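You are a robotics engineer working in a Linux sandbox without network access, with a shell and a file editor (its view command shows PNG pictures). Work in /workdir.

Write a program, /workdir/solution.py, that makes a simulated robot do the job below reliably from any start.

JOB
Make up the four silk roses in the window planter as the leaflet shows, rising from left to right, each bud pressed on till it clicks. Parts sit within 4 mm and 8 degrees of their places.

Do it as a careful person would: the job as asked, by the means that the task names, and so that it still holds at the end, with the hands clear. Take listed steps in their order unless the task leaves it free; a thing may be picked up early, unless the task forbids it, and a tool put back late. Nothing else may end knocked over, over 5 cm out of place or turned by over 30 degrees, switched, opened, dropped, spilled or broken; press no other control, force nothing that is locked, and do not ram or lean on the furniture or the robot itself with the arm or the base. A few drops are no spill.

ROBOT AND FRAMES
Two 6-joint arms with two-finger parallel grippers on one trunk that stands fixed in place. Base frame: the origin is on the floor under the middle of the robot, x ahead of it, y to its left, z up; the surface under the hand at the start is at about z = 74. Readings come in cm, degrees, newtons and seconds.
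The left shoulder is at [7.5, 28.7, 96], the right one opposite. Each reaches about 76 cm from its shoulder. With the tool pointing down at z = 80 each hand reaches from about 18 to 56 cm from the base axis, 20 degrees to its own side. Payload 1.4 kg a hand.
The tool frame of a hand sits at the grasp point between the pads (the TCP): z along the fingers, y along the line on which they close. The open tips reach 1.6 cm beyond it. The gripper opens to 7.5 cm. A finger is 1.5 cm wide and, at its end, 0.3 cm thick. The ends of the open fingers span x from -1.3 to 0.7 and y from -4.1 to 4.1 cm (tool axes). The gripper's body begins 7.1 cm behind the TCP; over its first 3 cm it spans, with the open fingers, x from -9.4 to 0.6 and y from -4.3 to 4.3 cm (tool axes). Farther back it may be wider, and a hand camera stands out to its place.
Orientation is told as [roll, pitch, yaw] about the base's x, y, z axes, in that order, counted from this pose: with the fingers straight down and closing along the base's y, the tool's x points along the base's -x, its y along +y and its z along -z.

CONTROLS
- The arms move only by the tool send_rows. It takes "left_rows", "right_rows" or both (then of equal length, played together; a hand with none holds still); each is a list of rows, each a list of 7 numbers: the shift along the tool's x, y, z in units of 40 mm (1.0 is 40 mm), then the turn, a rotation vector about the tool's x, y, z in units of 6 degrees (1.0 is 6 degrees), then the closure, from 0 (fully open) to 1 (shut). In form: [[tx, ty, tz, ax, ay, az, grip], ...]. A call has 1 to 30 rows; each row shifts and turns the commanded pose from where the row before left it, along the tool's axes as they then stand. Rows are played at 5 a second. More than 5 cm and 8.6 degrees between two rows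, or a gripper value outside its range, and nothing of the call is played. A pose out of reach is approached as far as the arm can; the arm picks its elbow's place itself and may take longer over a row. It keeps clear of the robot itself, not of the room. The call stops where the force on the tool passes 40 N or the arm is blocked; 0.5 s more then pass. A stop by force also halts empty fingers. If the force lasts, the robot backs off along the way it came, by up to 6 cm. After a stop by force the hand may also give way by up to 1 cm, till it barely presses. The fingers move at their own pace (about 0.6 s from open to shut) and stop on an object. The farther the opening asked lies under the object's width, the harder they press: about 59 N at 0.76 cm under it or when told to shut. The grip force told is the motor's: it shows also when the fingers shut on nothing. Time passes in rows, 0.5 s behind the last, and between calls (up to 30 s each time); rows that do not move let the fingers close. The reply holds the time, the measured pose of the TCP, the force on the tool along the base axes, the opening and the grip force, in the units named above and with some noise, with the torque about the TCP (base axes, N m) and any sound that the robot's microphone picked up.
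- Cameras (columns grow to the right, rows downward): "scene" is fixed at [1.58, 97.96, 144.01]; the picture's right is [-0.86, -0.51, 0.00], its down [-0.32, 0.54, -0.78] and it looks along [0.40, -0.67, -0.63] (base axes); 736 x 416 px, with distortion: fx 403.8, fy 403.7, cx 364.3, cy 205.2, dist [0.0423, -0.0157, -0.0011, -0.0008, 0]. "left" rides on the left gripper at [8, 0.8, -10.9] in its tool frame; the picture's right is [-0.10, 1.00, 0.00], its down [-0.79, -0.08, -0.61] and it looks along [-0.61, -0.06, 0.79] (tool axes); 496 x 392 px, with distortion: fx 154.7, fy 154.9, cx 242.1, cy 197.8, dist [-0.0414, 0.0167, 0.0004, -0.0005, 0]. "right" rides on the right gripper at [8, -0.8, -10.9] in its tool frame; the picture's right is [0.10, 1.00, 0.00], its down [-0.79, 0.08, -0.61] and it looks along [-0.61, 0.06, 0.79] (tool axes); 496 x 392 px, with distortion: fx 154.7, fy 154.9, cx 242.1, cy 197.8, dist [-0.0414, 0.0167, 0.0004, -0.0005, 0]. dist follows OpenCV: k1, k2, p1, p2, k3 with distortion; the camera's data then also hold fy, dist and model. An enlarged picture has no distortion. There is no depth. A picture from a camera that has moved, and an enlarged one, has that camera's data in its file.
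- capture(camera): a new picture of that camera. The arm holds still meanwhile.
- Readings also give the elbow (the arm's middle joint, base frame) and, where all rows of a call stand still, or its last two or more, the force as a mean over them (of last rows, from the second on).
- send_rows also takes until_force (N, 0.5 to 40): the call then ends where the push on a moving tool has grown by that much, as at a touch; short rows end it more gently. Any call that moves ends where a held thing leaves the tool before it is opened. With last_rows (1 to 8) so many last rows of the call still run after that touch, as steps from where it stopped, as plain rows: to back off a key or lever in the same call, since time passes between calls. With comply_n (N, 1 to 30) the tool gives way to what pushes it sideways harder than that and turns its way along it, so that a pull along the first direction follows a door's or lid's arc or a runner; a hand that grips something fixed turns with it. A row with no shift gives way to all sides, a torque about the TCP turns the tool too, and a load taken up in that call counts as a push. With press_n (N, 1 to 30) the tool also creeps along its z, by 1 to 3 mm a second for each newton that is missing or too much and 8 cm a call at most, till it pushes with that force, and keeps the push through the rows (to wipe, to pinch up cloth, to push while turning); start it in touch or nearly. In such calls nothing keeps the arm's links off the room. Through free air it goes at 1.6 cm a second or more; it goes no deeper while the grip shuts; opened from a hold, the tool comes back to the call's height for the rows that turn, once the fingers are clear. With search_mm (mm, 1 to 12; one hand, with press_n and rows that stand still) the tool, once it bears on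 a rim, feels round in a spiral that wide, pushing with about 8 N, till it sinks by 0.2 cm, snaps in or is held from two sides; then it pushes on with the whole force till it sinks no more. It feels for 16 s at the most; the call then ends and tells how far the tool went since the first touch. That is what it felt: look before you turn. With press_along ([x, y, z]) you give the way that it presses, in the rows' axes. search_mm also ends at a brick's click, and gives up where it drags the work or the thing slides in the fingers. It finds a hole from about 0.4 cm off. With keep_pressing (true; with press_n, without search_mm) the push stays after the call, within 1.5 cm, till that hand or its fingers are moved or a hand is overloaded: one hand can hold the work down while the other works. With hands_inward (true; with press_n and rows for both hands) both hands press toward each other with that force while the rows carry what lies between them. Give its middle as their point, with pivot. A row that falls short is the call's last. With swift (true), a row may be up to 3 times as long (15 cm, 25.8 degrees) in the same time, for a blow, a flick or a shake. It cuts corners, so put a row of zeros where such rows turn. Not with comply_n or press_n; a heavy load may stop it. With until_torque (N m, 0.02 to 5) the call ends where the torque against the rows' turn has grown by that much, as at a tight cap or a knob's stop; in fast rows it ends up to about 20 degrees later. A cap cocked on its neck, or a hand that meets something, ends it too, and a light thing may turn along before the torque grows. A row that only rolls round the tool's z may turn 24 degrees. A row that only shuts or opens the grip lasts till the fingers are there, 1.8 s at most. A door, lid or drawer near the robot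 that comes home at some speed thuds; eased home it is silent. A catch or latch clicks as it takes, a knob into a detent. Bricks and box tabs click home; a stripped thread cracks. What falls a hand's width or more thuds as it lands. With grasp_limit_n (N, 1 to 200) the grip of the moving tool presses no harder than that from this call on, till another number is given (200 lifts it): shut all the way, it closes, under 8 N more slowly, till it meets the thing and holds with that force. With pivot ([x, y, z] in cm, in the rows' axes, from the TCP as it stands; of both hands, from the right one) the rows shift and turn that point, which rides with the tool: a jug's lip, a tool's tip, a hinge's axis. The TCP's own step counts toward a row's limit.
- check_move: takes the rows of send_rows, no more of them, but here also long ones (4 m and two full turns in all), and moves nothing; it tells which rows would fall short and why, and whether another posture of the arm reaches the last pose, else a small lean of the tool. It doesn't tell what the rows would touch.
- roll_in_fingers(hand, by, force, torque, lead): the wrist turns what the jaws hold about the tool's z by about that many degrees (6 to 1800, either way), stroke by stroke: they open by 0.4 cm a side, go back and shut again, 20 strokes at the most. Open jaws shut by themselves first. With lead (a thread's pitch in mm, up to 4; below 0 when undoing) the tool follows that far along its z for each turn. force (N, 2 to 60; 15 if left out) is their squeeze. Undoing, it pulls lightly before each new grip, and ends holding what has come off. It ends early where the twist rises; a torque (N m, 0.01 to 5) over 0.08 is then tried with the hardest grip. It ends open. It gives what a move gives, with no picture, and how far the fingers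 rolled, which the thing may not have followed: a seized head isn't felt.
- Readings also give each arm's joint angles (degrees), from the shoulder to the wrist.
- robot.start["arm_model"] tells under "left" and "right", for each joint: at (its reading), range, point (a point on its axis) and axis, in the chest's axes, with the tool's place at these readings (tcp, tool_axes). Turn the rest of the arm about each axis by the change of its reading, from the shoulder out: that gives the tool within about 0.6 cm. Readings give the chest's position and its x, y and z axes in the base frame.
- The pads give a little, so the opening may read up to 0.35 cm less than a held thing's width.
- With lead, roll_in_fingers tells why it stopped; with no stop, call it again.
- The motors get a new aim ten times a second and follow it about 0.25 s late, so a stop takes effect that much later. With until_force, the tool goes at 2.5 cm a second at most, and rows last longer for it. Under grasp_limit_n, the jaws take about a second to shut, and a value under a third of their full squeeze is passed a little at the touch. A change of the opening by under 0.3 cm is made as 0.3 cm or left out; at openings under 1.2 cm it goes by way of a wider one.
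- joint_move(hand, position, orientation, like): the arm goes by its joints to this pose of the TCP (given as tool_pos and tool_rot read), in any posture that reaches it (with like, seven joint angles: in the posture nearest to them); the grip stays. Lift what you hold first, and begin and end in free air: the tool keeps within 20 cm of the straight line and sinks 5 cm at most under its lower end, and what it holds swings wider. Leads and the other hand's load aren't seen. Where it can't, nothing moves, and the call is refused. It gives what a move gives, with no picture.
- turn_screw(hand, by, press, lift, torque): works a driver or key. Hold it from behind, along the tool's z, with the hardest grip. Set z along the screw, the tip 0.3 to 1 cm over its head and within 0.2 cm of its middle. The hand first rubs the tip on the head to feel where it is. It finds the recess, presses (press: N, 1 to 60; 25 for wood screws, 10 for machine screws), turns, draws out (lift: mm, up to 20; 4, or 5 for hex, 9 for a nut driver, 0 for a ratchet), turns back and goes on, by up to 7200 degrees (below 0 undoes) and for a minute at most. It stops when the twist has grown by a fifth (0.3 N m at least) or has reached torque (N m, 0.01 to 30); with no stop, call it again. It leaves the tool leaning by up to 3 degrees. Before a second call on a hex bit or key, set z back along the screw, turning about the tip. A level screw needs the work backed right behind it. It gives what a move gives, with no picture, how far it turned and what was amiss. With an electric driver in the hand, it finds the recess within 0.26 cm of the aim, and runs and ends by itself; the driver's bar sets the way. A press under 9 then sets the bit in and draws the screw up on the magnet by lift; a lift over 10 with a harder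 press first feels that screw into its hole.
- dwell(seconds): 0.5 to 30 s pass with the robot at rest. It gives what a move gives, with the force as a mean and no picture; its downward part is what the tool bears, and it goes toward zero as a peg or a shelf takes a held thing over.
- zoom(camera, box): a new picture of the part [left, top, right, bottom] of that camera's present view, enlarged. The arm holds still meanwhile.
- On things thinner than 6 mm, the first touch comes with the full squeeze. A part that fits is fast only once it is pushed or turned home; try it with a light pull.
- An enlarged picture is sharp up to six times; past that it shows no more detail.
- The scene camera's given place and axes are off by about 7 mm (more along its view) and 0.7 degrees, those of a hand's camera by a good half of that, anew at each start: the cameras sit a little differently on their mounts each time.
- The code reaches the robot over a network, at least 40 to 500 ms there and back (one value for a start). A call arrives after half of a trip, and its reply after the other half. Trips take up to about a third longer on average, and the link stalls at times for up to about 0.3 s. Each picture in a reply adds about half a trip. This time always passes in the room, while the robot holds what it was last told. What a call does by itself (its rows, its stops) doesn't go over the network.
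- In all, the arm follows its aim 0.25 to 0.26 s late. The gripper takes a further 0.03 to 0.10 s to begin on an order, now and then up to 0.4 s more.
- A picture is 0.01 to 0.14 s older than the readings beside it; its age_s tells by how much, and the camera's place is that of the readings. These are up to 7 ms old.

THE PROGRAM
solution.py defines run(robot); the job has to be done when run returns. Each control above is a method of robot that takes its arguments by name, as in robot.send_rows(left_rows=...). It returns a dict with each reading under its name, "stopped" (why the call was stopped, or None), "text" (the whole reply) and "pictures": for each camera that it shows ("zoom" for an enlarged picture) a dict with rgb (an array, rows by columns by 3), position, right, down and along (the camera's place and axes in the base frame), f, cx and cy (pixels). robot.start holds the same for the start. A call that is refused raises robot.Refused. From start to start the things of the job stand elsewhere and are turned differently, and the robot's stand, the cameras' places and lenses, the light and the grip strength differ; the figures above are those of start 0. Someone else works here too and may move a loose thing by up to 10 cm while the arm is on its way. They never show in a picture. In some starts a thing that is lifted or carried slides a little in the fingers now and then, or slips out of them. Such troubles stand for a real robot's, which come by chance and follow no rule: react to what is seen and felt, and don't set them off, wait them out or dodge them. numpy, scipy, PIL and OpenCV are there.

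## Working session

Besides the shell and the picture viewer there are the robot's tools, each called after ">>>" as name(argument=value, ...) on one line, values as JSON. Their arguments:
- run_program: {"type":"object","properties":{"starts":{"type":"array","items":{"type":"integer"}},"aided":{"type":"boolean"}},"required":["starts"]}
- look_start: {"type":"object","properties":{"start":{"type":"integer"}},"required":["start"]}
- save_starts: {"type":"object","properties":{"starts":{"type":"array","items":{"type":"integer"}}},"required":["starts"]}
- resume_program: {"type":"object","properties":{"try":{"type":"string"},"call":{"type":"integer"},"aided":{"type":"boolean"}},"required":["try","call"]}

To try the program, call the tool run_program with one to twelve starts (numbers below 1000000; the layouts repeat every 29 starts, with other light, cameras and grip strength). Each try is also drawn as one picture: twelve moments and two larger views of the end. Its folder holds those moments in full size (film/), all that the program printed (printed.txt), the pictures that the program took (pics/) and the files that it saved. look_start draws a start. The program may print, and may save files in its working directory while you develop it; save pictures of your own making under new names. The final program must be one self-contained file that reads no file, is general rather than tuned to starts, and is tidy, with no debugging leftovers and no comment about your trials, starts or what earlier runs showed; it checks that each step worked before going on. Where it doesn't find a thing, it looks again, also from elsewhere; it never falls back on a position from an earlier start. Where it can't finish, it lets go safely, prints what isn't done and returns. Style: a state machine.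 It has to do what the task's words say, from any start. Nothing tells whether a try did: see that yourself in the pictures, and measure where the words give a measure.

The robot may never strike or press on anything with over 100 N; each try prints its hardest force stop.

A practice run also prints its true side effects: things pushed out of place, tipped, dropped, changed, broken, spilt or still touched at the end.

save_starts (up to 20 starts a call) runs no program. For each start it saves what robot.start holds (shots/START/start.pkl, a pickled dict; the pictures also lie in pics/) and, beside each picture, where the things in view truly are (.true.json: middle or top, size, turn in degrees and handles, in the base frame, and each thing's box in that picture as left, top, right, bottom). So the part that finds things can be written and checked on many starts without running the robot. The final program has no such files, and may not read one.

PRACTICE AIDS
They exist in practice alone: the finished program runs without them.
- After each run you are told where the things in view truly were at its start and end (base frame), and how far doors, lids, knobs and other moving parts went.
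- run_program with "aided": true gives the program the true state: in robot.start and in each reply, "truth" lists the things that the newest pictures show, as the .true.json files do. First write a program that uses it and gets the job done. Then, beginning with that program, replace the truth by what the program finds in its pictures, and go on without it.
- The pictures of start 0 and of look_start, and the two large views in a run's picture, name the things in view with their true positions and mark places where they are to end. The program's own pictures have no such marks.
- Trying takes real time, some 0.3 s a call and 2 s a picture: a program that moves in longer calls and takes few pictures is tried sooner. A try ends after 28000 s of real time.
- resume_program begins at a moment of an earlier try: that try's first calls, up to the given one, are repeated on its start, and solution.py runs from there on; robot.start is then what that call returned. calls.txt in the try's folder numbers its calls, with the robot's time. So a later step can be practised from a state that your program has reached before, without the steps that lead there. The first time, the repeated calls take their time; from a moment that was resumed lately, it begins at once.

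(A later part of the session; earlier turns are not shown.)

```bash
cd /workdir && cat src/80_job.py
```

```text
# ---------------------------------------------------------------------------------------------
# The job, as a state machine
# ---------------------------------------------------------------------------------------------

# Postures (degrees) that show the whole table and move every joint widely.
SURVEY_POSTURES = {
    "left": [(40, 15, 80, 65, 20, 35), (55, 25, 70, 65, 15, 80), (60, 10, 85, 75, 0, 0), (35, 30, 60, 80, 5, -35),
             (45, 20, 80, 50, -15, -40), (70, -10, 120, 65, 35, -70), (20, -20, 130, 20, -20, -65),
             (-15, 25, 90, 30, 40, -75), (-45, 20, 80, 70, -35, -85), (-30, -5, 95, 80, -20, -40),
             (-55, 15, 90, 75, -40, 85), (0, -20, 120, 55, 25, 80), (-20, 5, 120, 35, 0, -20),
             (30, 0, 125, 45, 10, 55)],
    "right": [(-70, -15, 125, 80, -40, 80), (-25, 10, 85, 70, 0, 0), (-45, -15, 115, 60, -25, -80),
              (-15, 0, 95, 75, -30, -25), (30, -15, 125, 20, -25, -80), (30, 30, 60, 65, -40, -90),
              (40, 35, 65, 75, 35, -70), (60, -20, 125, 75, 25, -60), (55, 5, 95, 70, 40, 85),
              (45, 5, 110, 15, 30, 75), (35, 30, 65, 75, -5, 75), (20, 40, 85, 35, 0, 0), (0, 15, 115, 35, -10, -30)]}
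PARKED = {"left": np.r_[60 * DEG, TUCKED], "right": np.r_[-40 * DEG, TUCKED]}
TRAVEL_PACE = 3.0                                                   # cm a row
HOLD_SPREAD = [0.06, 0.1, 0.06, 0.15, 0.15, 0.15]                   # how far a part may sit off in the fingers
SLIP_SPREAD = [0.2, 0.2, 0.2, 0.25, 0.25, 0.25]                     # the same after a slip
SLIP_TILTS = [turned(about(1, tilt * DEG), 0.8 * Z) for tilt in (0, 18, -18, 36, -36)]
PATIENCE = 18                            # setbacks over one part, after which the job is given up


class State(Enum):
    SURVEY = auto()
    CHOOSE = auto()
    SEARCH = auto()
    PICK = auto()
    CARRY = auto()
    SET_DOWN = auto()
    AIM = auto()
    THREAD = auto()
    PRESS = auto()
    STRAIGHTEN = auto()
    RELEASE = auto()
    CHECK = auto()
    REGRIP = auto()
    RECOVER = auto()
    FINISH = auto()
    DONE = auto()


FITTING = {State.CARRY, State.AIM, State.THREAD, State.PRESS, State.STRAIGHTEN, State.RELEASE, State.CHECK,
           State.REGRIP}


class Job:
    """Each state is the method of that name, which returns the next state. A Trouble leads to RECOVER."""

    def __init__(self, robot):
        self.robot, self.arms = robot, [Arm(robot, side) for side in SHOULDER]
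        self.arms[0].other, self.arms[1].other = self.arms[::-1]
        self.world = World()
        self.planner = Planner(self.world, self.arms)
        self.state, self.failed = State.SURVEY, None
        self.arm, self.rose = self.arms[0], 0
        self.part = self.grasp = self.target = None
        self.early = False               # whether the part is only being brought into the open
        self.trail = None                # where the part in work was last known to be
        self.poor_views = []             # places from which the other hand has watched in vain
        self.poor_grasps = []            # poses of the hand in which it has failed to take a part
        self.unconfirmed = []            # buds that have clicked, but whose roses were not seen standing afterwards
        self.regrips = np.zeros(4, int)
        self.setbacks = np.zeros(4, int)                            # for each rose, since it last got a part

    def run(self):
        while self.state is not State.DONE:
            checkpoint(self)  #DEV
            try:
                self.state = getattr(self, self.state.name.lower())()
            except (Trouble, self.robot.Refused, ValueError) as trouble:     # ValueError: a fit with too little data
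                print(f"{self.state.name.lower()}: {trouble}")
                self.setbacks[self.rose] += 1
                self.failed = self.failed if self.state is State.RECOVER else self.state
                excess = self.setbacks[self.rose] - PATIENCE
                self.state = State.RECOVER if excess < 5 else State.FINISH if excess < 8 else State.DONE
        undone = [str(part) for part in self.world.parts if part.rose is None or part in self.unconfirmed]
        print(f"Not seen in place: {', '.join(undone)}." if undone else "All four roses are made up.")

    def open_steps(self):
        """Rose and pattern of each part that is still to be fitted in the leaflet's present step."""
        counts = [len(self.world.rose(rose)) for rose in range(4)]
        return [(rose, part) for rose, part in enumerate(self.world.parts[4 * min(counts):][:4])
                if counts[rose] == min(counts)]

    def lost(self):
        return [part for part in self.world.parts if part.T is None and part is not self.arm.part]

    def mouth(self):
        return self.world.mouth(self.rose, self.part.shape)[:3, 3]

    # Moves and looks

    def travel(self, arm, q):
        if abs(q - arm.q).max() > DEG:
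            path = self.planner.route(arm, q) if self.world.mapped else np.linspace(arm.q, q, 20)[1:]
            if path is None:
                raise Trouble(f"the {arm.side} arm has no free way")
            arm.follow(path, TRAVEL_PACE)

    def park(self, arm):
        self.travel(arm, PARKED[arm.side])

    def approach(self, arm, tool):
        """Travels to a pose of the hand, once the other arm has made way."""
        if self.planner.in_the_way(arm, tool):
            self.park(arm.other)
        self.travel(arm, arm.model.joints(tool))

    def go_to_see(self, arms, point, distance, slope, tried, **options):
        """Brings one of the arms to where it sees the point well, and returns that arm."""
        for _ in range(4):
            choices = [(*self.planner.viewpoint(arm, point, distance, slope, tried, **options), arm) for arm in arms]
            cost, tool, arm = min(choices, key=lambda choice: choice[0])
            if cost < np.inf:
                arm.closure, eye = 0, (tool @ arm.model.camera_in_tool())[:3, 3]
                note('viewpoint', arm.side, cost, eye - point)  #DEV
                if arm.other in arms and self.planner.in_the_way(arm, tool):
                    self.park(arm.other)
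                if (path := self.planner.route(arm, arm.model.joints(tool))) is not None:
                    arm.follow(path, TRAVEL_PACE)
                    return arm
                tried = [*tried, eye, eye]
        raise Trouble("there is no place to look from")

    def watch_rose(self, tool):
        """Lets the other hand watch the rose from the side, past the fingers of the working hand at this pose."""
        arm, shape, point = self.arm, self.part.shape, self.mouth() + Z
        half, own_sight = shape.grip_width / 2, unit((point - (tool @ arm.model.camera_in_tool())[:3, 3])[:2])
        fingers = [Block(tool, [-1.3, y, -3], [0.6, y + 0.5, 1.6]) for y in (-half - 0.5, half)]

        def drawback(eyes):
            hidden = sum(finger.crossed(eyes[:, None], transform(tool @ arm.hold, shape.marrow)) for finger in fingers)
            alike = (unit((point - eyes)[:, :2]) @ own_sight) ** 2
            return 4 * hidden.mean(1) ** 2 + 1.2 * alike / (1.01 - alike)

        way = np.array([arm.tool, tool, self.target @ inverse(arm.hold)])
        self.go_to_see([arm.other], point, 20, 28 * DEG, self.poor_views, drawback=drawback,
                       but=[self.part, *self.world.rose(self.rose)], other_tool=way)

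    def look_around(self, spot, radius, level=TABLE_Z + 3):
        """Views of what lies around the spot at this level, from four sides."""
        spot, views = np.r_[spot[:2], level], []
        for _ in range(4):
            arm = self.go_to_see([arm for arm in self.arms if not arm.part], spot, 14 + 0.7 * radius, 50 * DEG,
                                 tried=[view.eye for view in views])
            views.append(arm.look(spot + lathe([(radius, -3), (radius, 3)]), 0))
        return views

    def tour(self):
        """Views of the whole table; after a setback, from other places than before."""
        views, turn = [], np.eye(6)[0] * 7 * np.sin(2 * self.setbacks[self.rose])
        for arm in self.arms:
            self.park(arm.other)
            arm.closure = 0
            for q in np.radians(SURVEY_POSTURES[arm.side] + turn):
                if not self.world.mapped or self.planner.gaps(arm, arm.model.tool(q), FULL_OPEN).min() > 2:
                    self.travel(arm, q)
                    views += [arm.zoom(box) for box in WIDE_BOXES]
        return views

    def find_lost(self, views):
        """Looks for the lost parts in the views, and again from nearby wherever their colours show."""
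        self.world.find_parts(views, self.lost())
        for colour in {part.colour for part in self.lost()}:
            for spot in self.world.unexplained(views, colour)[:2]:
                if any(part.colour == colour for part in self.lost()):
                    note('closer', colour, spot)  #DEV
                    self.world.find_parts(views + self.look_around(spot, 8), self.lost(), least=0.45)

    def find_on_roses(self):
        """Looks whether lost parts of the present step sit on the roses."""
        for rose, pattern in self.open_steps():
            if part := next((part for part in self.lost() if part.like(pattern)), None):
                seat = self.planner.seats(part, rose)[0]
                middle = transform(seat, part.shape.middle)
                views = self.look_around(middle, 6, middle[2])
                fit = max((self.world.fit_loose(part.shape, part.colour, T, views) for T in seat @ SPINS[:15]),
                          key=lambda fit: fit.merit)
                note('on rose', rose, fit, (fit.T - seat)[:3, 3])  #DEV
                if fit.agreement > 0.55 and norm((fit.T - seat)[:3, 3]) < 1:
                    part.T = fit.T

    def see_hold(self, views):
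        """Measures how the part sits in the fingers, from the hand's own view and any others."""
        arm, part = self.arm, self.part
        if part.shape is CALYX:
            views = [views[0].with_sheen(transform(arm.held, CALYX_TOP)), *views[1:]]
        views = [self.world.clean(view, transform(arm.held, part.shape.marrow), [part.colour]) for view in views]
        hold, tool = arm.hold, arm.tool
        best = first = locate(part.shape.pieces(part.colour, hold), tool, views[0], HOLD_SPREAD[:3])
        for tilt, slip in itertools.product(SLIP_TILTS, part.shape.slips()) if first.agreement < 0.75 else ():
            slipped = tilt @ arm.hold @ slip
            fit = fit_outline(part.shape.pieces(part.colour, slipped), tool, views[:1], SLIP_SPREAD, 0.8, 9)
            if fit.merit > 1.3 * best.merit and (fit.agreement > 0.8 or first.agreement < 0.4):
                best, hold = fit, inverse(tool) @ fit.T @ slipped
                note('slipped', rotvec(tilt[:3, :3])[1] / DEG, rotvec(slip[:3, :3])[2] / DEG, slip[2, 3], fit)  #DEV
        T = measure(part.shape.pieces(part.colour, hold), arm.tool, views, HOLD_SPREAD)
        if T is None:
            raise Trouble(f"the {part} doesn't show in the hand")
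        note('hold', rotvec((inverse(arm.tool) @ T @ hold @ inverse(arm.hold))[:3, :3]) / DEG, 'at', transform(inverse(arm.tool) @ T @ hold, max(part.shape.grip_heights) * Z), arm.opening)  #DEV
        arm.hold = inverse(arm.tool) @ T @ hold

    def see_planter(self, arm):
        return self.world.confirm_planter(arm.look(transform(self.world.planter.T, SOCKETS), 3))

    def see_lean(self):
        roses = sorted(range(4), key=lambda rose: abs(rose - self.rose))[:3]
        stems = np.vstack([transform(self.world.rose(rose)[0].T, STEMS[rose].skin) for rose in roses])
        return self.world.lean(roses, [hand.look(stems, 2) for hand in self.arms])

    def let_go(self, lift):
        arm, tool = self.arm, self.arm.tool
        self.part.T, arm.part = arm.held, None
        self.trail = self.part.middle
        arm.relax()
        arm.loosen(self.part.shape.open_width)
        arm.rise(tool, lift)

    # States

    def survey(self):
        """Calibrates the arms and maps the table."""
        world, models, views = self.world, [arm.model for arm in self.arms], self.tour()
        agreeing, spots = calibrate_arms(models, views)
        note('agreeing', agreeing)  #DEV
        if agreeing < 200:
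            raise Trouble("the pictures have too little in common")
        level = levelling(spots)
        for model in models:
            own = [view for view in views if view.model is model]
            model.move_world(level)
            balance_white(model, own)
            own[0].refresh()
            calibrate_fingers(model, [own[::2], own[1::2]])
        for view in views:
            view.refresh()
        world.find_leaflet(transform(level, spots))
        world.find_rack(views)
        world.find_planter(views)
        if not world.mapped:
            raise Trouble("the leaflet, the rack or the planter doesn't show")
        world.find_trays(views)
        self.find_lost(views)
        world.find_room()
        return State.CHOOSE

    def choose(self):
        """Chooses the next part, the hand that takes it, and the grasp. A troublesome part waits for its fellows.

        Before the first stem goes in, parts that the roses would shut in are brought into the open.
        """
        world, steps = self.world, [step for step in self.open_steps() if self.setbacks[step[0]] < PATIENCE]
        if not steps:
            return State.FINISH
        early = [] if any(part.rose is not None for part in world.parts) else self.planner.shut_in()
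        early = [(rose, part) for rose, part in early if self.setbacks[rose] < PATIENCE // 2]
        self.rose, pattern = min(early or steps, key=lambda step: self.setbacks[step[0]] // 4)
        self.early, parts = bool(early), [pattern] if early else world.loose_like(pattern, self.rose)
        if not parts:
            raise Trouble(f"no {pattern} is to be seen")
        cost, self.part, self.arm, self.grasp = self.planner.best_grasp(parts, self.rose, self.poor_grasps, self.early)
        note('choose', self.part, self.part.middle, 'tilt', angle_between(self.part.T[:3, 2], Z) / DEG, self.arm.side, cost)  #DEV
        if cost == np.inf:
            self.trail, self.part.T = self.part.middle, None
            raise Trouble(f"no hand can take the {self.part}")
        return State.PICK

    def search(self):
        """Looks for the planter if it has been moved, and for lost parts: where they were, then everywhere."""
        world = self.world
        if not world.planter_sure:
            world.find_planter(self.look_around(world.planter.T[:3, 3], 24))
            if not world.planter_sure:
                raise Trouble("the planter doesn't show")
        if self.arm.part:
            return State.CARRY
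        if self.lost() and self.trail is not None:
            self.find_lost(self.look_around(self.trail, 15))
        if self.lost():
            self.find_lost(self.tour())
        self.find_on_roses()
        return State.CHOOSE

    def pick(self):
        """Comes down on the part, looking at it on the way, grips it and lifts it."""
        arm, part, shape, planned = self.arm, self.part, self.part.shape, self.part.T @ self.grasp
        lift = HOVER if self.world.perch(part) is None else shape.hover
        self.trail, self.poor_views, arm.clicked = part.middle, [], False
        self.poor_grasps.append(planned)

        def grasp_in_sight():
            if not self.world.confirm(part, arm.look(transform(part.T, shape.skin), 1.5)):
                raise Trouble(f"the {part} is no longer where it was")
            return shifted(planned, transform(part.T @ self.grasp - planned, Z))

        arm.closure = 1 - shape.open_width / FULL_OPEN
        self.approach(arm, raised(planned, HOVER))
        if not self.see_planter(arm):
            raise Trouble("the planter is no longer where it was")
        tool = grasp_in_sight()
        for attempt, tolerance in enumerate((0.25, 0.35, 0.6)):
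            arm.poise(raised(tool, 0.6 * HOVER), 0.2)
            arm.line(tool if attempt else grasp_in_sight(), 0.5)
            tool = grasp_in_sight()
            note('at grasp', (arm.tool - tool)[:3, 3])  #DEV
            if norm((tool - arm.tool)[:3, 3]) < tolerance:
                break
        else:
            raise Trouble(f"the hand doesn't get down to the {part}")
        arm.grip(shape.grip_force)
        note('gripped', arm.opening, (inverse(part.T @ self.grasp) @ arm.tool)[:3, 3])  #DEV
        if not arm.spans(part):
            part.T = None
            raise Trouble(f"the fingers have missed the {part}")
        arm.part, arm.hold, part.T = part, inverse(arm.tool) @ part.T, None
        arm.rise(arm.tool, lift)
        self.see_hold([arm.look(transform(arm.held, shape.skin), 1.5)])
        self.poor_grasps.pop()
        return State.CARRY

    def carry(self):
        """Brings the part over its rose, where the other hand watches, or else over a free spot."""
        arm, part, setbacks = self.arm, self.part, self.setbacks[self.rose]
        aside = self.early or len(self.poor_views) > 2 or setbacks >= PATIENCE
        self.target, final = self.planner.best_place(arm, self.rose, aside)
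        note('carry', final, self.target[:3, 3], self.target[:3, 2], arm.model.joints(self.target @ inverse(arm.hold)) / DEG)  #DEV
        if not final:
            self.approach(arm, raised(self.target @ inverse(arm.hold), HOVER))
            return State.SET_DOWN
        hover = shifted(self.target, part.shape.hover * Z) @ inverse(arm.hold)
        rise = next((rise for rise in (6, 4, 2) if arm.model.slack(shifted(hover, rise * Z)) > 4 * DEG), 0.5)
        self.approach(arm, shifted(hover, rise * Z))
        if not self.see_planter(arm):
            raise Trouble("the planter is no longer where it was")
        self.watch_rose(hover)
        arm.poise(hover, 0.3)
        return State.AIM

    def set_down(self):
        """Sets the part down on the table, by touch, and checks where it stands."""
        arm, part = self.arm, self.part
        arm.poise(shifted(self.target, 2 * Z) @ inverse(arm.hold), 0.3)
        for height in (-0.3, -0.6, -0.9, -1.3, -1.7, -2.2):
            lag = arm.lower(shifted(self.target, height * Z))
            note('down', height, lag, arm.force)  #DEV
            if lag > 0.9 or 0.45 < lag < 0.3 - height:
                break
        self.let_go(HOVER)
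        if not self.world.confirm(part, arm.look(transform(part.T, part.shape.skin), 2.0)):
            raise Trouble(f"the {part} has not stayed as it was set down")
        self.setbacks[self.rose] += 1
        return State.CHOOSE

    def aim(self):
        """Lines the part up with its socket or stem, both seen in the same two pictures."""
        arm, part, world = self.arm, self.part, self.world
        for tolerance in (0.15, 0.2, 0.25, 0.3):
            points = np.vstack([transform(arm.held, part.shape.skin), self.mouth() - 3 * Z])
            views = [hand.look(points, 1.5) for hand in (arm, arm.other)]
            self.see_hold(views)
            offset = world.rose_offset(self.rose, part, arm.held, views)
            if offset is None:
                raise Trouble(f"the place for the {part} doesn't show")
            seats, R = shifted(self.planner.seats(part, self.rose), offset), arm.held[:3, :3]
            self.target = seats[(seats[:, :3, 0] @ R[:, 0]).argmax()]
            if part.shape is not SPRIG:
                self.target[:3, :3] = swing(R[:, 2], Z) @ R
            hover = shifted(self.target, part.shape.hover * Z)
            shift, turn = norm((hover - arm.held)[:3, 3]), norm(rotvec(hover[:3, :3].T @ R))
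            note('aim off', (hover - arm.held)[:3, 3], turn / DEG)  #DEV
            if turn > 20 * DEG or arm.model.slack(np.array([hover, self.target]) @ inverse(arm.hold)).min() < -DEG:
                raise Trouble(f"the {part} has turned in the fingers")
            arm.poise(hover @ inverse(arm.hold), 0.09)
            if shift < 0.8 and turn < 5 * DEG and norm((hover - arm.held)[:2, 3]) < tolerance:
                return State.THREAD
        raise Trouble(f"the {part} can't be lined up")

    def thread(self):
        """Lowers the part onto its seat in steps. Where it lags it is caught, and a tremble may free it."""
        arm, part, depth, shaken = self.arm, self.part, self.part.shape.depth, False
        for height in [*(h for h in depth - np.array([0.7, 1.3, 2.2, 4.2, 6.2]) if h > 0.2), -0.3]:
            goal = shifted(self.target, height * Z)
            lag = arm.lower(goal)
            note('thread', height - depth, (arm.held - goal)[:3, 3], arm.force)  #DEV
            if min(lag, height + lag) > 0.45:
                lag, shaken = arm.lower(goal, settle=True), True
                note(' tremble', (arm.held - goal)[:3, 3], arm.force)  #DEV
            on_tip = part.shape not in STEMS and height + lag > depth - 0.12
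            if on_tip or lag > 1.0:
                break
        if height + lag > 0.45:
            raise Trouble(f"the {part} is caught {height + lag:.1f} cm above its seat")
        if shaken and part.shape is CALYX:                          # it may have rolled off the tip instead
            self.see_hold([arm.look(transform(arm.held, CALYX.skin), 1.5)])
            if angle_between(arm.held[:3, 2], Z) > 15 * DEG:
                raise Trouble(f"the {part} has turned in the fingers")
        return State.PRESS if part.shape is BUD else State.RELEASE

    def press(self):
        """Presses the bud down, harder and harder, till it clicks."""
        arm = self.arm
        arm.goal = arm.q
        for force in range(12, 28, 3):
            if not arm.clicked:
                arm.push(-force * Z)
                note('press', force, (arm.held - self.target)[:3, 3], arm.force, arm.opening)  #DEV
        return State.STRAIGHTEN if arm.clicked else State.RELEASE

    def straighten(self):
        """Moves the finished rose by its bud till it stands upright and its leaves point as they should."""
        arm, sprig = self.arm, self.world.rose(self.rose)[1]
        for _ in range(3):
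            self.part.T = arm.held
            views = [hand.look(transform(sprig.T, SPRIG.skin), 1.5) for hand in (arm, arm.other)]
            twist, lean = self.world.twist(self.rose, sprig, views), self.see_lean()
            if abs(twist) < 3.5 * DEG and norm(lean) < 0.15:
                break
            tool = shifted(turned(about(2, -twist), arm.held[:3, 3]) @ arm.tool, -lean)
            if arm.model.slack(shifted(tool, np.outer([0, BUD.hover], Z))).min() < 2 * DEG:
                break
            arm.line(tool, 0.5)
        return State.RELEASE

    def release(self):
        self.let_go(self.part.shape.hover)
        self.poor_views = []
        return State.CHECK

    def check(self):
        """Checks that the part sits where it should; if it doesn't, it counts as loose and is taken anew."""
        arm, part, world = self.arm, self.part, self.world
        part.T = seat = pose(self.target[:3, :3], self.planner.seats(part, self.rose)[0, :3, 3])
        if self.poor_views:
            self.watch_rose(arm.tool)
        points = transform(seat, part.shape.skin)
        views = [hand.look(np.vstack([points, seat[:3, 3] - 3 * Z, self.mouth()]), 1.5) for hand in (arm, arm.other)]
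        if self.poor_views and part.shape.leaves:
            part.T = seat @ spun(world.twist(self.rose, part, views))
        fast = part.shape is BUD and arm.clicked                    # then it must not be taken again
        offset = world.rose_offset(self.rose, part, part.T, views[1:] if fast else views)
        T = measure(above(part.pieces(), TABLE_Z + PLANTER_HEIGHT - seat[2, 3]), part.T,
                    [world.clean(view, points, [part.colour], [part, *world.rose(self.rose)]) for view in views],
                    [0.05, 0.05, 0.15, 0.15, 0.15, 0.15])
        if offset is None and T is not None and part.shape in STEMS:
            offset = (seat - T)[:3, 3]   # the stem hides its socket, but can stand here only in it
        note('sits', offset, None if T is None else rotvec(T[:3, :3] @ seat[:3, :3].T) / DEG)  #DEV
        if fast:
            if offset is None and len(self.poor_views) < 3:
                raise Trouble(f"the {part} doesn't show on its seat")
            if offset is None:
                self.unconfirmed.append(part)
            elif self.regrips[self.rose] < 3 and norm(self.see_lean()) > 0.22:
                return State.REGRIP
        else:
            if offset is None or T is None:
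                raise Trouble(f"the {part} doesn't show on its seat")
            turn = norm(rotvec(T[:3, :3] @ seat[:3, :3].T) * [1, 1, part.shape is SPRIG])
            if part.shape is BUD or norm(offset) > 0.6 or turn > 7 * DEG:
                part.T = T
                self.setbacks[self.rose] += 1
                return State.CHOOSE
        part.rose, self.setbacks[self.rose], self.trail = self.rose, 0, None
        return State.CHOOSE

    def regrip(self):
        """Takes a finished rose by its bud again, since it has come to lean in its socket."""
        arm = self.arm
        self.regrips[self.rose] += 1
        arm.open(BUD.open_width)
        arm.line(shifted(arm.tool, self.see_lean() + ((self.target - arm.held)[2, 3] + 0.3) * Z), 0.3)
        arm.grip(BUD.grip_force / 2)
        if not arm.spans(self.part):
            raise Trouble(f"the fingers have missed the {self.part}")
        arm.part = self.part
        return State.STRAIGHTEN

    def recover(self):
        """Takes stock after a setback, lifts the hand clear, and goes on from what is known."""
        arm, part, world = self.arm, self.part, self.world
        given_up = self.setbacks[self.rose] >= PATIENCE
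        if self.failed is State.SURVEY:
            return State.DONE if self.setbacks[self.rose] > 2 else State.SURVEY
        on_rose = self.failed in FITTING and norm(arm.held[:2, 3] - self.mouth()[:2]) < 2.5
        self.poor_views.append(arm.other.model.camera(arm.other.q)[:3, 3])
        if arm.crowded:
            arm.crowded = False
            self.park(arm.other)
        if arm.part:
            arm.grip(part.shape.grip_force)
            if arm.opening < 0.15:
                self.trail, arm.part = arm.held[:3, 3], None
        if arm.part and on_rose and arm.clicked:
            return State.STRAIGHTEN if self.failed in (State.THREAD, State.PRESS) else State.RELEASE
        if part and not arm.part:
            arm.open(max(part.shape.open_width, arm.opening))
        arm.relax()
        if self.failed is State.PICK:
            arm.rise(arm.tool, self.trail[2] + part.shape.height / 2 + HOVER - arm.tool[2, 3])
        elif on_rose or self.failed is State.SET_DOWN:
            arm.rise(arm.tool, (self.target - arm.held)[2, 3] + max(part.shape.hover, 3))
        if on_rose and not arm.part:
            if len(self.poor_views) < 4 or arm.clicked:
                return State.CHECK
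            part.T = None
        planter_there = world.planter_sure and all(self.see_planter(hand) for hand in self.arms)
        if not given_up and (not planter_there or self.lost()):
            return State.SEARCH
        return State.CARRY if arm.part else State.CHOOSE

    def finish(self):
        """Parks the arms. Anything still held is first brought as low as it goes, and let go there."""
        arm = self.arm
        if arm.part:
            tools = shifted(arm.tool, np.arange(0, -40, -0.5)[:, None] * Z)
            room = np.c_[self.planner.gaps(arm, tools, arm.opening), arm.model.slack(tools) / (6 * DEG),
                         self.world.clearance(transform(tools @ arm.hold, arm.part.shape.marrow))].min(1)
            with contextlib.suppress(Trouble):
                arm.line(tools[(room[1:] < 0.3).argmax()])
            self.let_go(HOVER)
        self.park(arm.other)
        self.park(arm)
        return State.DONE


def run(robot):
    Job(robot).run()
```

```bash
cd /workdir && cat rd.py && cat dev/dl.py && sed -n 1,140p src/10_geom.py
```

```text
import pickle,sys,numpy as np
def load(run):
    out=[]
    with open(f'runs/{run}/rec.pkl','rb') as f:
        while True:
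            try: out.append(pickle.load(f))
            except EOFError: break
    return out
if __name__=='__main__':
    R=load(sys.argv[1])
    for i in range(int(sys.argv[2]),int(sys.argv[3])+1):
        n,kw,r=R[i]
        side=sys.argv[4]
        rows=kw.get(side+'_rows')
        print(i,n,len(rows) if rows else '',rows[-1][6] if rows else '',{k:v for k,v in kw.items() if 'rows' not in k},r.get('time'),r.get(side+'_tool_pos'),r.get(side+'_tool_rot'),r.get(side+'_ft_force'),r.get(side+'_gripper_width'),r.get(side+'_finger_force'),r.get(side+'_joint angles'))
        extra=[l for l in r['text'].splitlines() if not l.startswith(('time','left_','right_','chest'))]
        if extra and n!='zoom': print('    ',extra)
from core import *
import pickle,sys,time,json,glob
sys.path.insert(0,'..');from mont import mont
np.set_printoptions(precision=2,suppress=True,linewidth=220)
def records(run):
    out=[]
    with open(f'/workdir/runs/{run}/rec.pkl','rb') as f:
        while True:
            try: out.append(pickle.load(f))
            except Exception: return out
def rq(r,h): return joints_for(h,pose(Rotation.from_euler('xyz',r[h+'_tool_rot'],degrees=True).as_matrix()@TOOL_DOWN,r[h+'_tool_pos']))
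def load(run,cal=True,models=None):
    if models is None:
        models={h:ArmModel(h) for h in SHOULDER}
        if cal:
            for h,(e,w,*f) in pickle.load(open(f'/workdir/dev/cal/{"L" if cal==2 else ""}{run}.pkl','rb')).items():
                models[h].set_errors(e);models[h].white=w
                if f: models[h].fingers=f[0]
    V=[]
    for n,(name,kw,r) in enumerate(records(run)):
        if 'left_tool_pos' in r: last=r
        if name=='zoom':
            h=kw['camera'];o='left' if h=='right' else 'right'
            v=View(models[h],r['pictures']['zoom'],last[h+'_gripper_width'],(models[o],rq(last,o),last[o+'_gripper_width']));v.n=n;v.box=kw['box'];V.append(v)
    return models,V
def truth(s):
    seen={}
    for f in sorted(glob.glob(f'/workdir/shots/{s%29}/pics/*.true.json')):
        for t in json.load(open(f))['things']: seen[(t['name'],tuple(t['centre']))]=t
    return [seen[k] for k in sorted(seen)]
def tri(obs):
    A=np.zeros((3,3));b=np.zeros(3)
    for v,p in obs:
        d=v.rays(p);M=np.eye(3)-np.outer(d,d);A+=M;b+=M@v.eye
    x=np.linalg.solve(A,b);return x,np.array([norm(np.cross(x-v.eye,v.rays(p))) for v,p in obs])
def plane_view(v,o,ex,ey,w,h,s=60,grid=True):
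    """warp picture onto plane o+a*ex+b*ey, a in w, b in h (b up)"""
    a,b=np.meshgrid(np.arange(w[0],w[1],1/s),np.arange(h[1],h[0],-1/s))
    px=v.project(o+a[...,None]*ex+b[...,None]*ey).astype(np.float32)
    im=cv2.remap(v.rgb[...,::-1].copy(),px[...,0],px[...,1],cv2.INTER_CUBIC);im=(255*(im/255.)**.7).astype(np.uint8)
    if grid:
        for x in np.arange(np.ceil(w[0]),w[1]):
            im[::3,int(round((x-w[0])*s))]=(255,255,0);cv2.putText(im,f'{x:.0f}',(int((x-w[0])*s)+2,10),0,.35,(0,0,255))
        for y in np.arange(np.floor(h[1]),h[0],-1):
            im[int(round((h[1]-y)*s)),::3]=(255,255,0);cv2.putText(im,f'{y:.0f}',(0,int((h[1]-y)*s)-2),0,.35,(0,0,255))
    return im
def draw(v,pieces,T,c=None,r=None,size=200,col=(0,0,255)):
    P=transform(T,np.concatenate([p.points for p in pieces]))
    c=(P.min(0)+P.max(0))/2 if c is None else c
    r=r or norm(P-c).max()*1.2
    s=size/2/(r*v.f/max(v.depth(c),1));p=v.project(c);up=unit(v.project(c+0.3*Z+0.02*X)-p);R=np.array([[-up[1],up[0]],[-up[0],-up[1]]])*s
    A=np.c_[R,size/2-R@p]
    src=v.rgb[...,::-1].copy();src[v.labels==HIDDEN,0]=np.minimum(src[v.labels==HIDDEN,0],215)+40
    im=cv2.warpAffine(src,A,(size,size),flags=cv2.INTER_CUBIC);im=(255*(im/255.)**.75).astype(np.uint8)
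    pts=outline(v,pieces,T)[0]
    for q in v.project(pts)@A[:,:2].T+A[:,2]:
        x,y=np.rint(q).astype(int)
        if 0<=x<size and 0<=y<size: im[y,x]=col if pieces[0].colour not in(RED,PINK) else (255,255,0)
    return im
def text(im,t,y=10): cv2.putText(im,t,(2,y),0,.38,(255,0,0));return im
def true_pose(t,shape):
    return pose(about(2,t['yaw']*DEG),np.array(t['centre'])-shape.middle)
def aims(run):
    """per send_rows call: (n, side, aim joint rows, q after, reply, kw)"""
    R=records(run);r=R[0][2];T={h:forward(h,rq(r,h)) for h in SHOULDER};out=[]
    for n,(name,kw,r) in enumerate(R):
        if name!='send_rows': continue
        for h in SHOULDER:
            A=[]
            for row in kw.get(h+'_rows',[]):
                row=np.array(row);T[h]=T[h]@pose(rot(row[3:6]*6*DEG),row[:3]*4);A.append(joints_for(h,T[h]))
            if A: out.append((n,h,np.array(A),rq(r,h),r,kw))
    return out
def job_at(run,n,state=None):
    """the Job as it was at the last checkpoint at or before call n"""
    import core
    g=dict(core.__dict__);src=open('/workdir/dev/harness.py').read();exec(src,g)
    f=open(f'/workdir/runs/{run}/states.pkl','rb');hit=None
    while True:
        try: r=pickle.load(f)
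        except EOFError: break
        if r[0]<=n and state in (None,r[1]): hit=r
    return g['_thaw'](hit[2],None)
def views_of(run,job):
    n0=pickle.load(open(f'/workdir/runs/{run}/states.pkl','rb'))[0]
    return {v.n+n0:v for v in load(run,models={a.side:a.model for a in job.arms})[1]}
_RC={}
def view_at(run,n,job):
    if run not in _RC: _RC.clear();_RC[run]=records(run)
    R=_RC[run];n-=pickle.load(open(f'/workdir/runs/{run}/states.pkl','rb'))[0]
    models={a.side:a.model for a in job.arms};name,kw,r=R[n];last=next(x[2] for x in R[n::-1] if 'left_tool_pos' in x[2])
    h=kw['camera'];o='left' if h=='right' else 'right'
    return View(models[h],r['pictures']['zoom'],last[h+'_gripper_width'],(models[o],rq(last,o),last[o+'_gripper_width']))
def threads(run,kinds):
    L=open(f'/workdir/runs/{run}/log.txt').read().split('\n');out=[]
    for i,l in enumerate(L):
        if l.startswith('choose'): kind=l.split('[')[0].split()[-1]
        if l.startswith('== THREAD') and kind in kinds:
            j=i+1;T=[]
            while not L[j].startswith(('==','END')): T.append(L[j]);j+=1
            out.append((int(l.split()[3]),any('caught' in x for x in T)))
    return out
def recs(run):
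    if run not in _RC: _RC.clear();_RC[run]=records(run)
    return _RC[run]
def last_views(run,n,job,k=2):
    R=recs(run);n0=pickle.load(open(f'/workdir/runs/{run}/states.pkl','rb'))[0]
    return [view_at(run,i,job) for i in [i for i in range(max(n-12,n0+1),n+1) if R[i-n0][0]=='zoom'][-k:]]
def loud(d='/tmp/o'):
    import core,os
    exec(open('/workdir/dev/harness.py').read().split('_G={};')[0],core.__dict__);core._G={'log':sys.stdout}
    os.makedirs(d,exist_ok=True);os.chdir(d)
def sheet(files,cols=1,out='/workdir/pics/m.png'):
    I=[cv2.imread(f) for f in files];w=max(i.shape[1] for i in I);I=[np.pad(i,((0,0),(0,w-i.shape[1]),(0,0))) for i in I];I+=[I[0]*0]*(-len(I)%cols)
    cv2.imwrite(out,np.vstack([np.hstack(I[i:i+cols]) for i in range(0,len(I),cols)]))
# ---------------------------------------------------------------------------------------------
# Geometry
# ---------------------------------------------------------------------------------------------

DEG = np.pi / 180
X, Y, Z = np.eye(3)
TABLE_Z = 74.0
TOOL_DOWN = np.diag([-1.0, 1.0, -1.0])


def norm(v):
    return np.sqrt(np.einsum("...i,...i", v, v))


def unit(v):
    return np.asarray(v, float) / (norm(v)[..., None] + 1e-12)


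def angle_between(a, b):
    return np.arccos(np.clip((unit(a) * unit(b)).sum(-1), -1, 1))


def rot(vector):
    return cv2.Rodrigues(np.asarray(vector, float))[0]


def rotvec(R):
    return Rotation.from_matrix(R).as_rotvec()


def about(axis, angle):
    """Rotation about coordinate axis 0, 1 or 2, for one angle or an array of them."""
    i, j = (axis + 1) % 3, (axis + 2) % 3
    R = np.zeros(np.shape(angle) + (3, 3))
    R[..., axis, axis] = 1
    R[..., i, i] = R[..., j, j] = np.cos(angle)
    R[..., j, i] = np.sin(angle)
    R[..., i, j] = -R[..., j, i]
    return R


def swing(a, b):
    """The smallest rotation that takes direction a to direction b."""
    axis = np.cross(a, b)
    if norm(axis) < 1e-9:
        axis = np.cross(a, [0.6, 0.8, 0.1])
    return rot(unit(axis) * angle_between(a, b))


def pose(R, p):
    T = np.zeros(np.broadcast_shapes(np.shape(R)[:-2], np.shape(p)[:-1]) + (4, 4))
    T[..., :3, :3], T[..., :3, 3], T[..., 3, 3] = R, p, 1
    return T


def spun(angle):
    return pose(about(2, angle), np.zeros(3))


def turned(R, centre):
    return pose(R, centre - R @ centre)


def inverse(T):
    R = T[..., :3, :3].swapaxes(-1, -2)
    return pose(R, -(R @ T[..., :3, 3:])[..., 0])


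def shifted(T, by):
    return pose(T[..., :3, :3], T[..., :3, 3] + by)


def transform(T, points):
    """Points (one, or n x 3) carried by one pose or by each of a stack of poses."""
    points = np.asarray(points, float)
    if points.ndim == 1:
        return T[..., :3, :3] @ points + T[..., :3, 3]
    return points @ T[..., :3, :3].swapaxes(-1, -2) + T[..., None, :3, 3]


def straight(A, B, step=1.0, turn=5 * DEG):
    """Poses along the straight way from A to B, without A."""
    shift, spin = B[:3, 3] - A[:3, 3], rotvec(A[:3, :3].T @ B[:3, :3])
    n = int(max(norm(shift) / step, norm(spin) / turn)) + 1
    return np.array([pose(A[:3, :3] @ rot(spin * s), A[:3, 3] + shift * s)
                     for s in np.arange(1, n + 1) / n])


def lattice(low, high, step):
    """Points that fill a box, faces included."""
    axes = [np.linspace(a, b, int(np.ceil((b - a) / step - 1e-9)) + 1) for a, b in zip(low, high)]
    return np.stack(np.meshgrid(*axes, indexing="ij"), -1).reshape(-1, 3)


def corners(low, high):
    return np.array(list(itertools.product(*zip(low, high))), float)


def thinned(points, count):
    """So many of the points, spread as widely as can be, beginning with the first."""
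    chosen, distance = [0], np.full(len(points), np.inf)
    while len(chosen) < min(count, len(points)):
        distance = np.minimum(distance, norm(points - points[chosen[-1]]))
        chosen.append(distance.argmax())
    return points[chosen]


def lathe(profile, sides=32):
    """Circles about z, from (radius, height) pairs."""
    a = np.arange(sides) * 2 * np.pi / sides
    return np.concatenate([np.c_[r * np.cos(a), r * np.sin(a), np.full(sides, z)] for r, z in profile])


# ---------------------------------------------------------------------------------------------
# The arms: kinematics, and the errors between the motors' readings and the true hand
# ---------------------------------------------------------------------------------------------

SHOULDER = {"left": np.array([6.0, 30.0, 96.0]), "right": np.array([6.0, -30.0, 96.0])}
UPPER_ARM, FOREARM, FOREARM_BEND, WRIST_LINK, SHOULDER_LINK = 26.4, 25.23, 13.76 * DEG, 7.4, 2.0
WRIST_TO_TCP = np.array([4.4, 0.0, 16.63])
# Joints: azimuth, shoulder, elbow, wrist pitch, wrist swing, roll.
JOINT_LOW = np.array([-140, -88, 32, -88, -88, -118]) * DEG
JOINT_HIGH = np.array([140, 118, 175, 88, 88, 118]) * DEG
JOINT_USUAL = np.array([0, 10, 90, 60, 0, 0]) * DEG
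CAMERA_MOUNT = {"left": pose(rot(np.array([-28.41, -31.38, 91.83]) * DEG), [8.0, 0.79, -11.03]),
                "right": pose(rot(np.array([-30.54, -27.74, 81.17]) * DEG), [8.0, -0.79, -10.9])}


def link_frames(side, q, flaws=np.tile(np.eye(4), (5, 1, 1))):
    """Poses at the shoulder, the elbow, the wrist's two pivots and the TCP."""
    q = np.moveaxis(q, -1, 0)
    base = pose(np.eye(3), SHOULDER[side]) @ flaws[0] @ spun(q[0])
    shoulder = base @ flaws[1] @ pose(about(1, q[1]), SHOULDER_LINK * X)
    elbow = shoulder @ pose(about(1, q[2] - FOREARM_BEND), UPPER_ARM * Z) @ flaws[2]
    pitch = elbow @ pose(about(1, q[3] + FOREARM_BEND), FOREARM * Z) @ flaws[3]
    wrist = pitch @ pose(about(0, q[4]), WRIST_LINK * Z) @ flaws[4] @ spun(q[5])
    return shoulder, elbow, pitch, wrist, wrist @ pose(np.eye(3), WRIST_TO_TCP)


def forward(side, q):
```

```bash
cd /workdir && sed -n 140,240p src/10_geom.py; cat dev/harness.py
```

```text
def forward(side, q):
    return link_frames(side, q)[-1]


def joints_for(side, T):
    """Joint angles for TCP poses; the elbow comes out straight where a pose is out of reach."""
    R = T[..., :3, :3]
    w = T[..., :3, 3] - R @ WRIST_TO_TCP - SHOULDER[side]
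    azimuth = np.arctan2(w[..., 1], w[..., 0])
    M = about(2, -azimuth) @ R
    pitch = np.arctan2(M[..., 0, 2], M[..., 2, 2]) % (2 * np.pi)
    out = norm(w[..., :2]) - SHOULDER_LINK - WRIST_LINK * np.sin(pitch)
    up = w[..., 2] - WRIST_LINK * np.cos(pitch)
    c = np.clip((out ** 2 + up ** 2 - UPPER_ARM ** 2 - FOREARM ** 2) / (2 * UPPER_ARM * FOREARM), -1, 1)
    bend = np.arccos(c)
    shoulder = np.arctan2(out, up) - np.arctan2(FOREARM * np.sin(bend), UPPER_ARM + FOREARM * c)
    elbow = bend + FOREARM_BEND
    return np.stack([azimuth, shoulder, elbow, pitch - shoulder - elbow,
                     -np.arcsin(np.clip(M[..., 1, 2], -1, 1)), np.arctan2(M[..., 1, 0], M[..., 1, 1])], -1)


def gravity_torques(side, q):
    """Rough torques (N m) of the links' weights about the joints."""
    shoulder, elbow, pitch, wrist, _ = link_frames(side, q)
    joints = [(shoulder, 1), (elbow, 1), (pitch, 1), (pitch @ pose(np.eye(3), WRIST_LINK * Z), 0), (wrist, 2)]
    weights = [(13.7, transform(shoulder, UPPER_ARM / 2 * Z)), (9.8, transform(elbow, FOREARM / 2 * Z)),
               (4.6, transform(pitch, WRIST_LINK / 2 * Z)), (3.9, transform(wrist, 2 * Z)),
               (6.9, transform(wrist, [-0.5, 0, 8]))]
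    torques = np.zeros(np.shape(q))
    for j, (frame, axis) in enumerate(joints):
        moment = sum(newtons * (centre - frame[..., :3, 3]) for newtons, centre in weights[j:])
        torques[..., j + 1] = (np.cross(Z, moment) * frame[..., :3, axis]).sum(-1) / 100
    return torques


class ArmModel:
    """Where the hand and its camera truly are, given the joint angles that the motors read."""

    # Rows of six: the joints' offsets, sag per N m, play and gain; then turn and shift of the camera,
    # of the arm's base and of its four links.
    USUAL = np.r_[np.zeros(6), np.array([0, 0.04, 0.12, 0.22, 0.35, 0]) * DEG,
                  np.array([0, 0, 0, 0.12, 0.15, 0.3]) * DEG, np.zeros(42)]
    SPREAD = np.r_[np.array([0.5, 0.6, 0.6, 3, 3, 3]) * DEG, np.array([1e-3, 0.03, 0.08, 0.2, 0.4, 1e-3]) * DEG,
                   np.array([1e-3, 0.03, 1e-3, 0.08, 0.12, 0.15]) * DEG, [0.002, 0.002, 0.003, 0.003, 0.006, 0.002],
                   np.repeat([0.35 * DEG, 0.35, 0.3 * DEG, 1.0] + [0.12 * DEG, 0.06] * 4, 3)]

    def __init__(self, side):
        self.side = side
        self.fingers = np.eye(4)         # the TCP as the camera shows it, in the modelled TCP's frame
        self.white = np.ones(3)          # the table's colour in this hand's camera
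        self.set_errors(self.USUAL)

    def set_errors(self, errors):
        self.errors = errors
        camera, *self.flaws = [pose(rot(row[:3]), row[3:]) for row in errors[24:].reshape(-1, 6)]
        self.mount = CAMERA_MOUNT[self.side] @ camera

    def move_world(self, T):
        """Carries everything that this model tells along by the rigid motion T."""
        base = pose(np.eye(3), SHOULDER[self.side])
        flaw = inverse(base) @ T @ base @ self.flaws[0]
        self.set_errors(np.r_[self.errors[:30], rotvec(flaw[:3, :3]), flaw[:3, 3], self.errors[36:]])

    def flange(self, q):
        offset, sag, play, gain = self.errors[:24].reshape(4, 6)
        load = gravity_torques(self.side, q)
        true = q + offset + sag * load + play * np.tanh(load / 0.05) + gain * (q - JOINT_USUAL)
        return link_frames(self.side, true, self.flaws)[-1]

    def tool(self, q):
        return self.flange(q) @ self.fingers

    def camera(self, q):
        return self.flange(q) @ self.mount

    def camera_in_tool(self):
        return inverse(self.fingers) @ self.mount

    def posture(self, T):
        """The arm's true joint angles, roughly, with the hand truly at T."""
        return joints_for(self.side, shifted(T, -self.flaws[0][:3, 3]))

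    def joints(self, T):
        """The readings at which the hand is truly at T."""
        goal = self.posture(T)
        q = goal - self.errors[:6]
        for _ in range(3):
            q = q + goal - self.posture(self.tool(q))
        return q

    def slack(self, T):
        """Angle left to the nearest joint limit at true poses T; negative where out of reach."""
        true = self.posture(T)
        q = true - self.errors[:6]
        return np.minimum(np.minimum(q - JOINT_LOW, JOINT_HIGH - q).min(-1), true[..., 2] - JOINT_LOW[2])




# ---- dev harness ----
import pickle as _pk, traceback as _tb, time as _time, io as _io, base64 as _b64, re as _re, zlib as _zl
np.set_printoptions(precision=2,suppress=True,linewidth=220)
class Rec:
    def __init__(s,robot,n=0): s.robot=robot;s.start=robot.start;s.Refused=robot.Refused;s.n=n;s.f=open('rec.pkl','wb');s.t=robot.start.get('time',0);_pk.dump(('start',{},robot.start),s.f)
    def __getattr__(s,name):
        def call(**kw):
            r=getattr(s.robot,name)(**kw);s.n+=1;s.t=r.get('time',s.t)
            if r.get('stopped') or 'out of reach' in r['text']: note('STOP',r['text'][:260])
            if name!='zoom' or KEEP_PICS: _pk.dump((name,kw,r),s.f);s.f.flush()
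            if name!='zoom' and _snd(r['text']): note('SOUND',_snd(r['text']))
            return r
        return call
def _snd(t): return ' '.join(l for l in t.splitlines() if _re.search('sound|heard|click|thud|crack',l.lower()))[:150]
def sound(arm): return ''
def _fmt(a):
    if isinstance(a,Fit): return f'<{a.agreement:.2f} '+' '.join(f'{f:.1f}/{s:.1f}' for f,s in zip(a.found,a.sought))+f' d{a.doubt:.2f} #{getattr(a,"pic","")}>'
    return f'{a:.2f}' if isinstance(a,float) else str(a)
def note(*a):
    for x in a:
        if isinstance(x,Fit) and not hasattr(x,'pic'):
            _G['k']=x.pic=_G.get('k',0)+1
            pieces,views=x.used
            if views: cv2.imwrite(f'f{x.pic}.jpg',np.hstack([_draw(v,pieces,x.T,f'{x.pic} {a[0]}') for v in views[:4]]),[cv2.IMWRITE_JPEG_QUALITY,92])
    _G['log'].write(' '.join(map(_fmt,a))+'\n');_G['log'].flush()
def print(*a): note('PRINT',*a)
def _draw(v,pieces,T,title,size=300):
    P=transform(T,np.concatenate([p.points for p in pieces]));c=(P.min(0)+P.max(0))/2;r=norm(P-c).max()*1.1+1
    s=size/2/(r*v.f/max(v.depth(c),1));p=v.project(c);up=unit(v.project(c+0.3*Z+0.02*X)-p);R=np.array([[-up[1],up[0]],[-up[0],-up[1]]])*s
    A=np.c_[R,size/2-R@p];src=v.rgb[...,::-1].copy();h=v.labels==HIDDEN;src[h,0]=np.minimum(src[h,0],225)+30
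    im=cv2.warpAffine(src,A,(size,size),flags=cv2.INTER_CUBIC);im=(255*(im/255.)**.7).astype(np.uint8)
    for q in v.project(outline(v,pieces,T)[0])@A[:,:2].T+A[:,2]:
        x,y=np.rint(q).astype(int)
        if 0<=x<size and 0<=y<size: im[y,x]=(255,255,255) if (x+y)%2 else (0,0,255)
    cv2.putText(im,title,(2,12),0,.45,(255,0,0));return im
_fit=fit_outline
def fit_outline(pieces,T,views,*a,**k):
    f=_fit(pieces,T,views,*a,**k);f.used=pieces,views;return f
_G={};KEEP_PICS=True;RESUME=None;STOP=None
_SH=STEMS+[SPRIG,CALYX,RING,BUD]
_CL={c.__name__:c for c in (Job,Arm,ArmModel,World,Planner,Part,Block)}
def _freeze(job):
    objs=[];ids={}
    class P(_pk.Pickler):
        def persistent_id(s,o):
            if isinstance(o,Rec): return ('robot',0)
            if isinstance(o,Shape): return ('shape',_SH.index(o))
            if isinstance(o,State): return ('state',o.name)
            if type(o).__name__ in _CL:
                if id(o) not in ids: ids[id(o)]=len(objs);objs.append(o)
                return ('obj',ids[id(o)])
    out=[];objs.append(job);ids[id(job)]=0
    for o in objs:
        b=_io.BytesIO();P(b).dump({k:v for k,v in o.__dict__.items() if k!='dbg'});out.append((type(o).__name__,b.getvalue()))
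    return _zl.compress(_pk.dumps(out))
def _thaw(data,robot):
    data=_pk.loads(_zl.decompress(data));objs=[object.__new__(_CL[n]) for n,_ in data]
    class U(_pk.Unpickler):
        def persistent_load(s,p): return {'robot':lambda i:robot,'shape':_SH.__getitem__,'state':State.__getitem__,'obj':objs.__getitem__}[p[0]](p[1])
    for o,(_,b) in zip(objs,data): o.__dict__.update(U(_io.BytesIO(b)).load())
    return objs[0]
class _Stop(Exception): pass
def checkpoint(job):
    r=job.robot;done=sum(p.rose is not None for p in job.world.parts)
    note(f'== {job.state.name} call {r.n} t {r.t:.0f} cpu {_time.process_time():.0f} done {done}')
    _pk.dump((r.n,job.state.name,_freeze(job)),_G['st']);_G['st'].flush()
    if STOP and STOP(job,done): raise _Stop
def run(robot):
    _G['log']=open('log.txt','w');_G['st']=open('states.pkl','wb');job=None
    try:
        if RESUME: job=_thaw(_b64.b64decode(RESUME[1]),Rec(robot,RESUME[0]));patch(job)
        else: job=Job(Rec(robot))
        job.run()
    except _Stop: note('stopped by harness')
    except Exception: note('CRASH',_tb.format_exc())
    note('END done',sum(p.rose is not None for p in job.world.parts),'t',job.robot.t,'cpu',_time.process_time())
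def patch(job): pass
```

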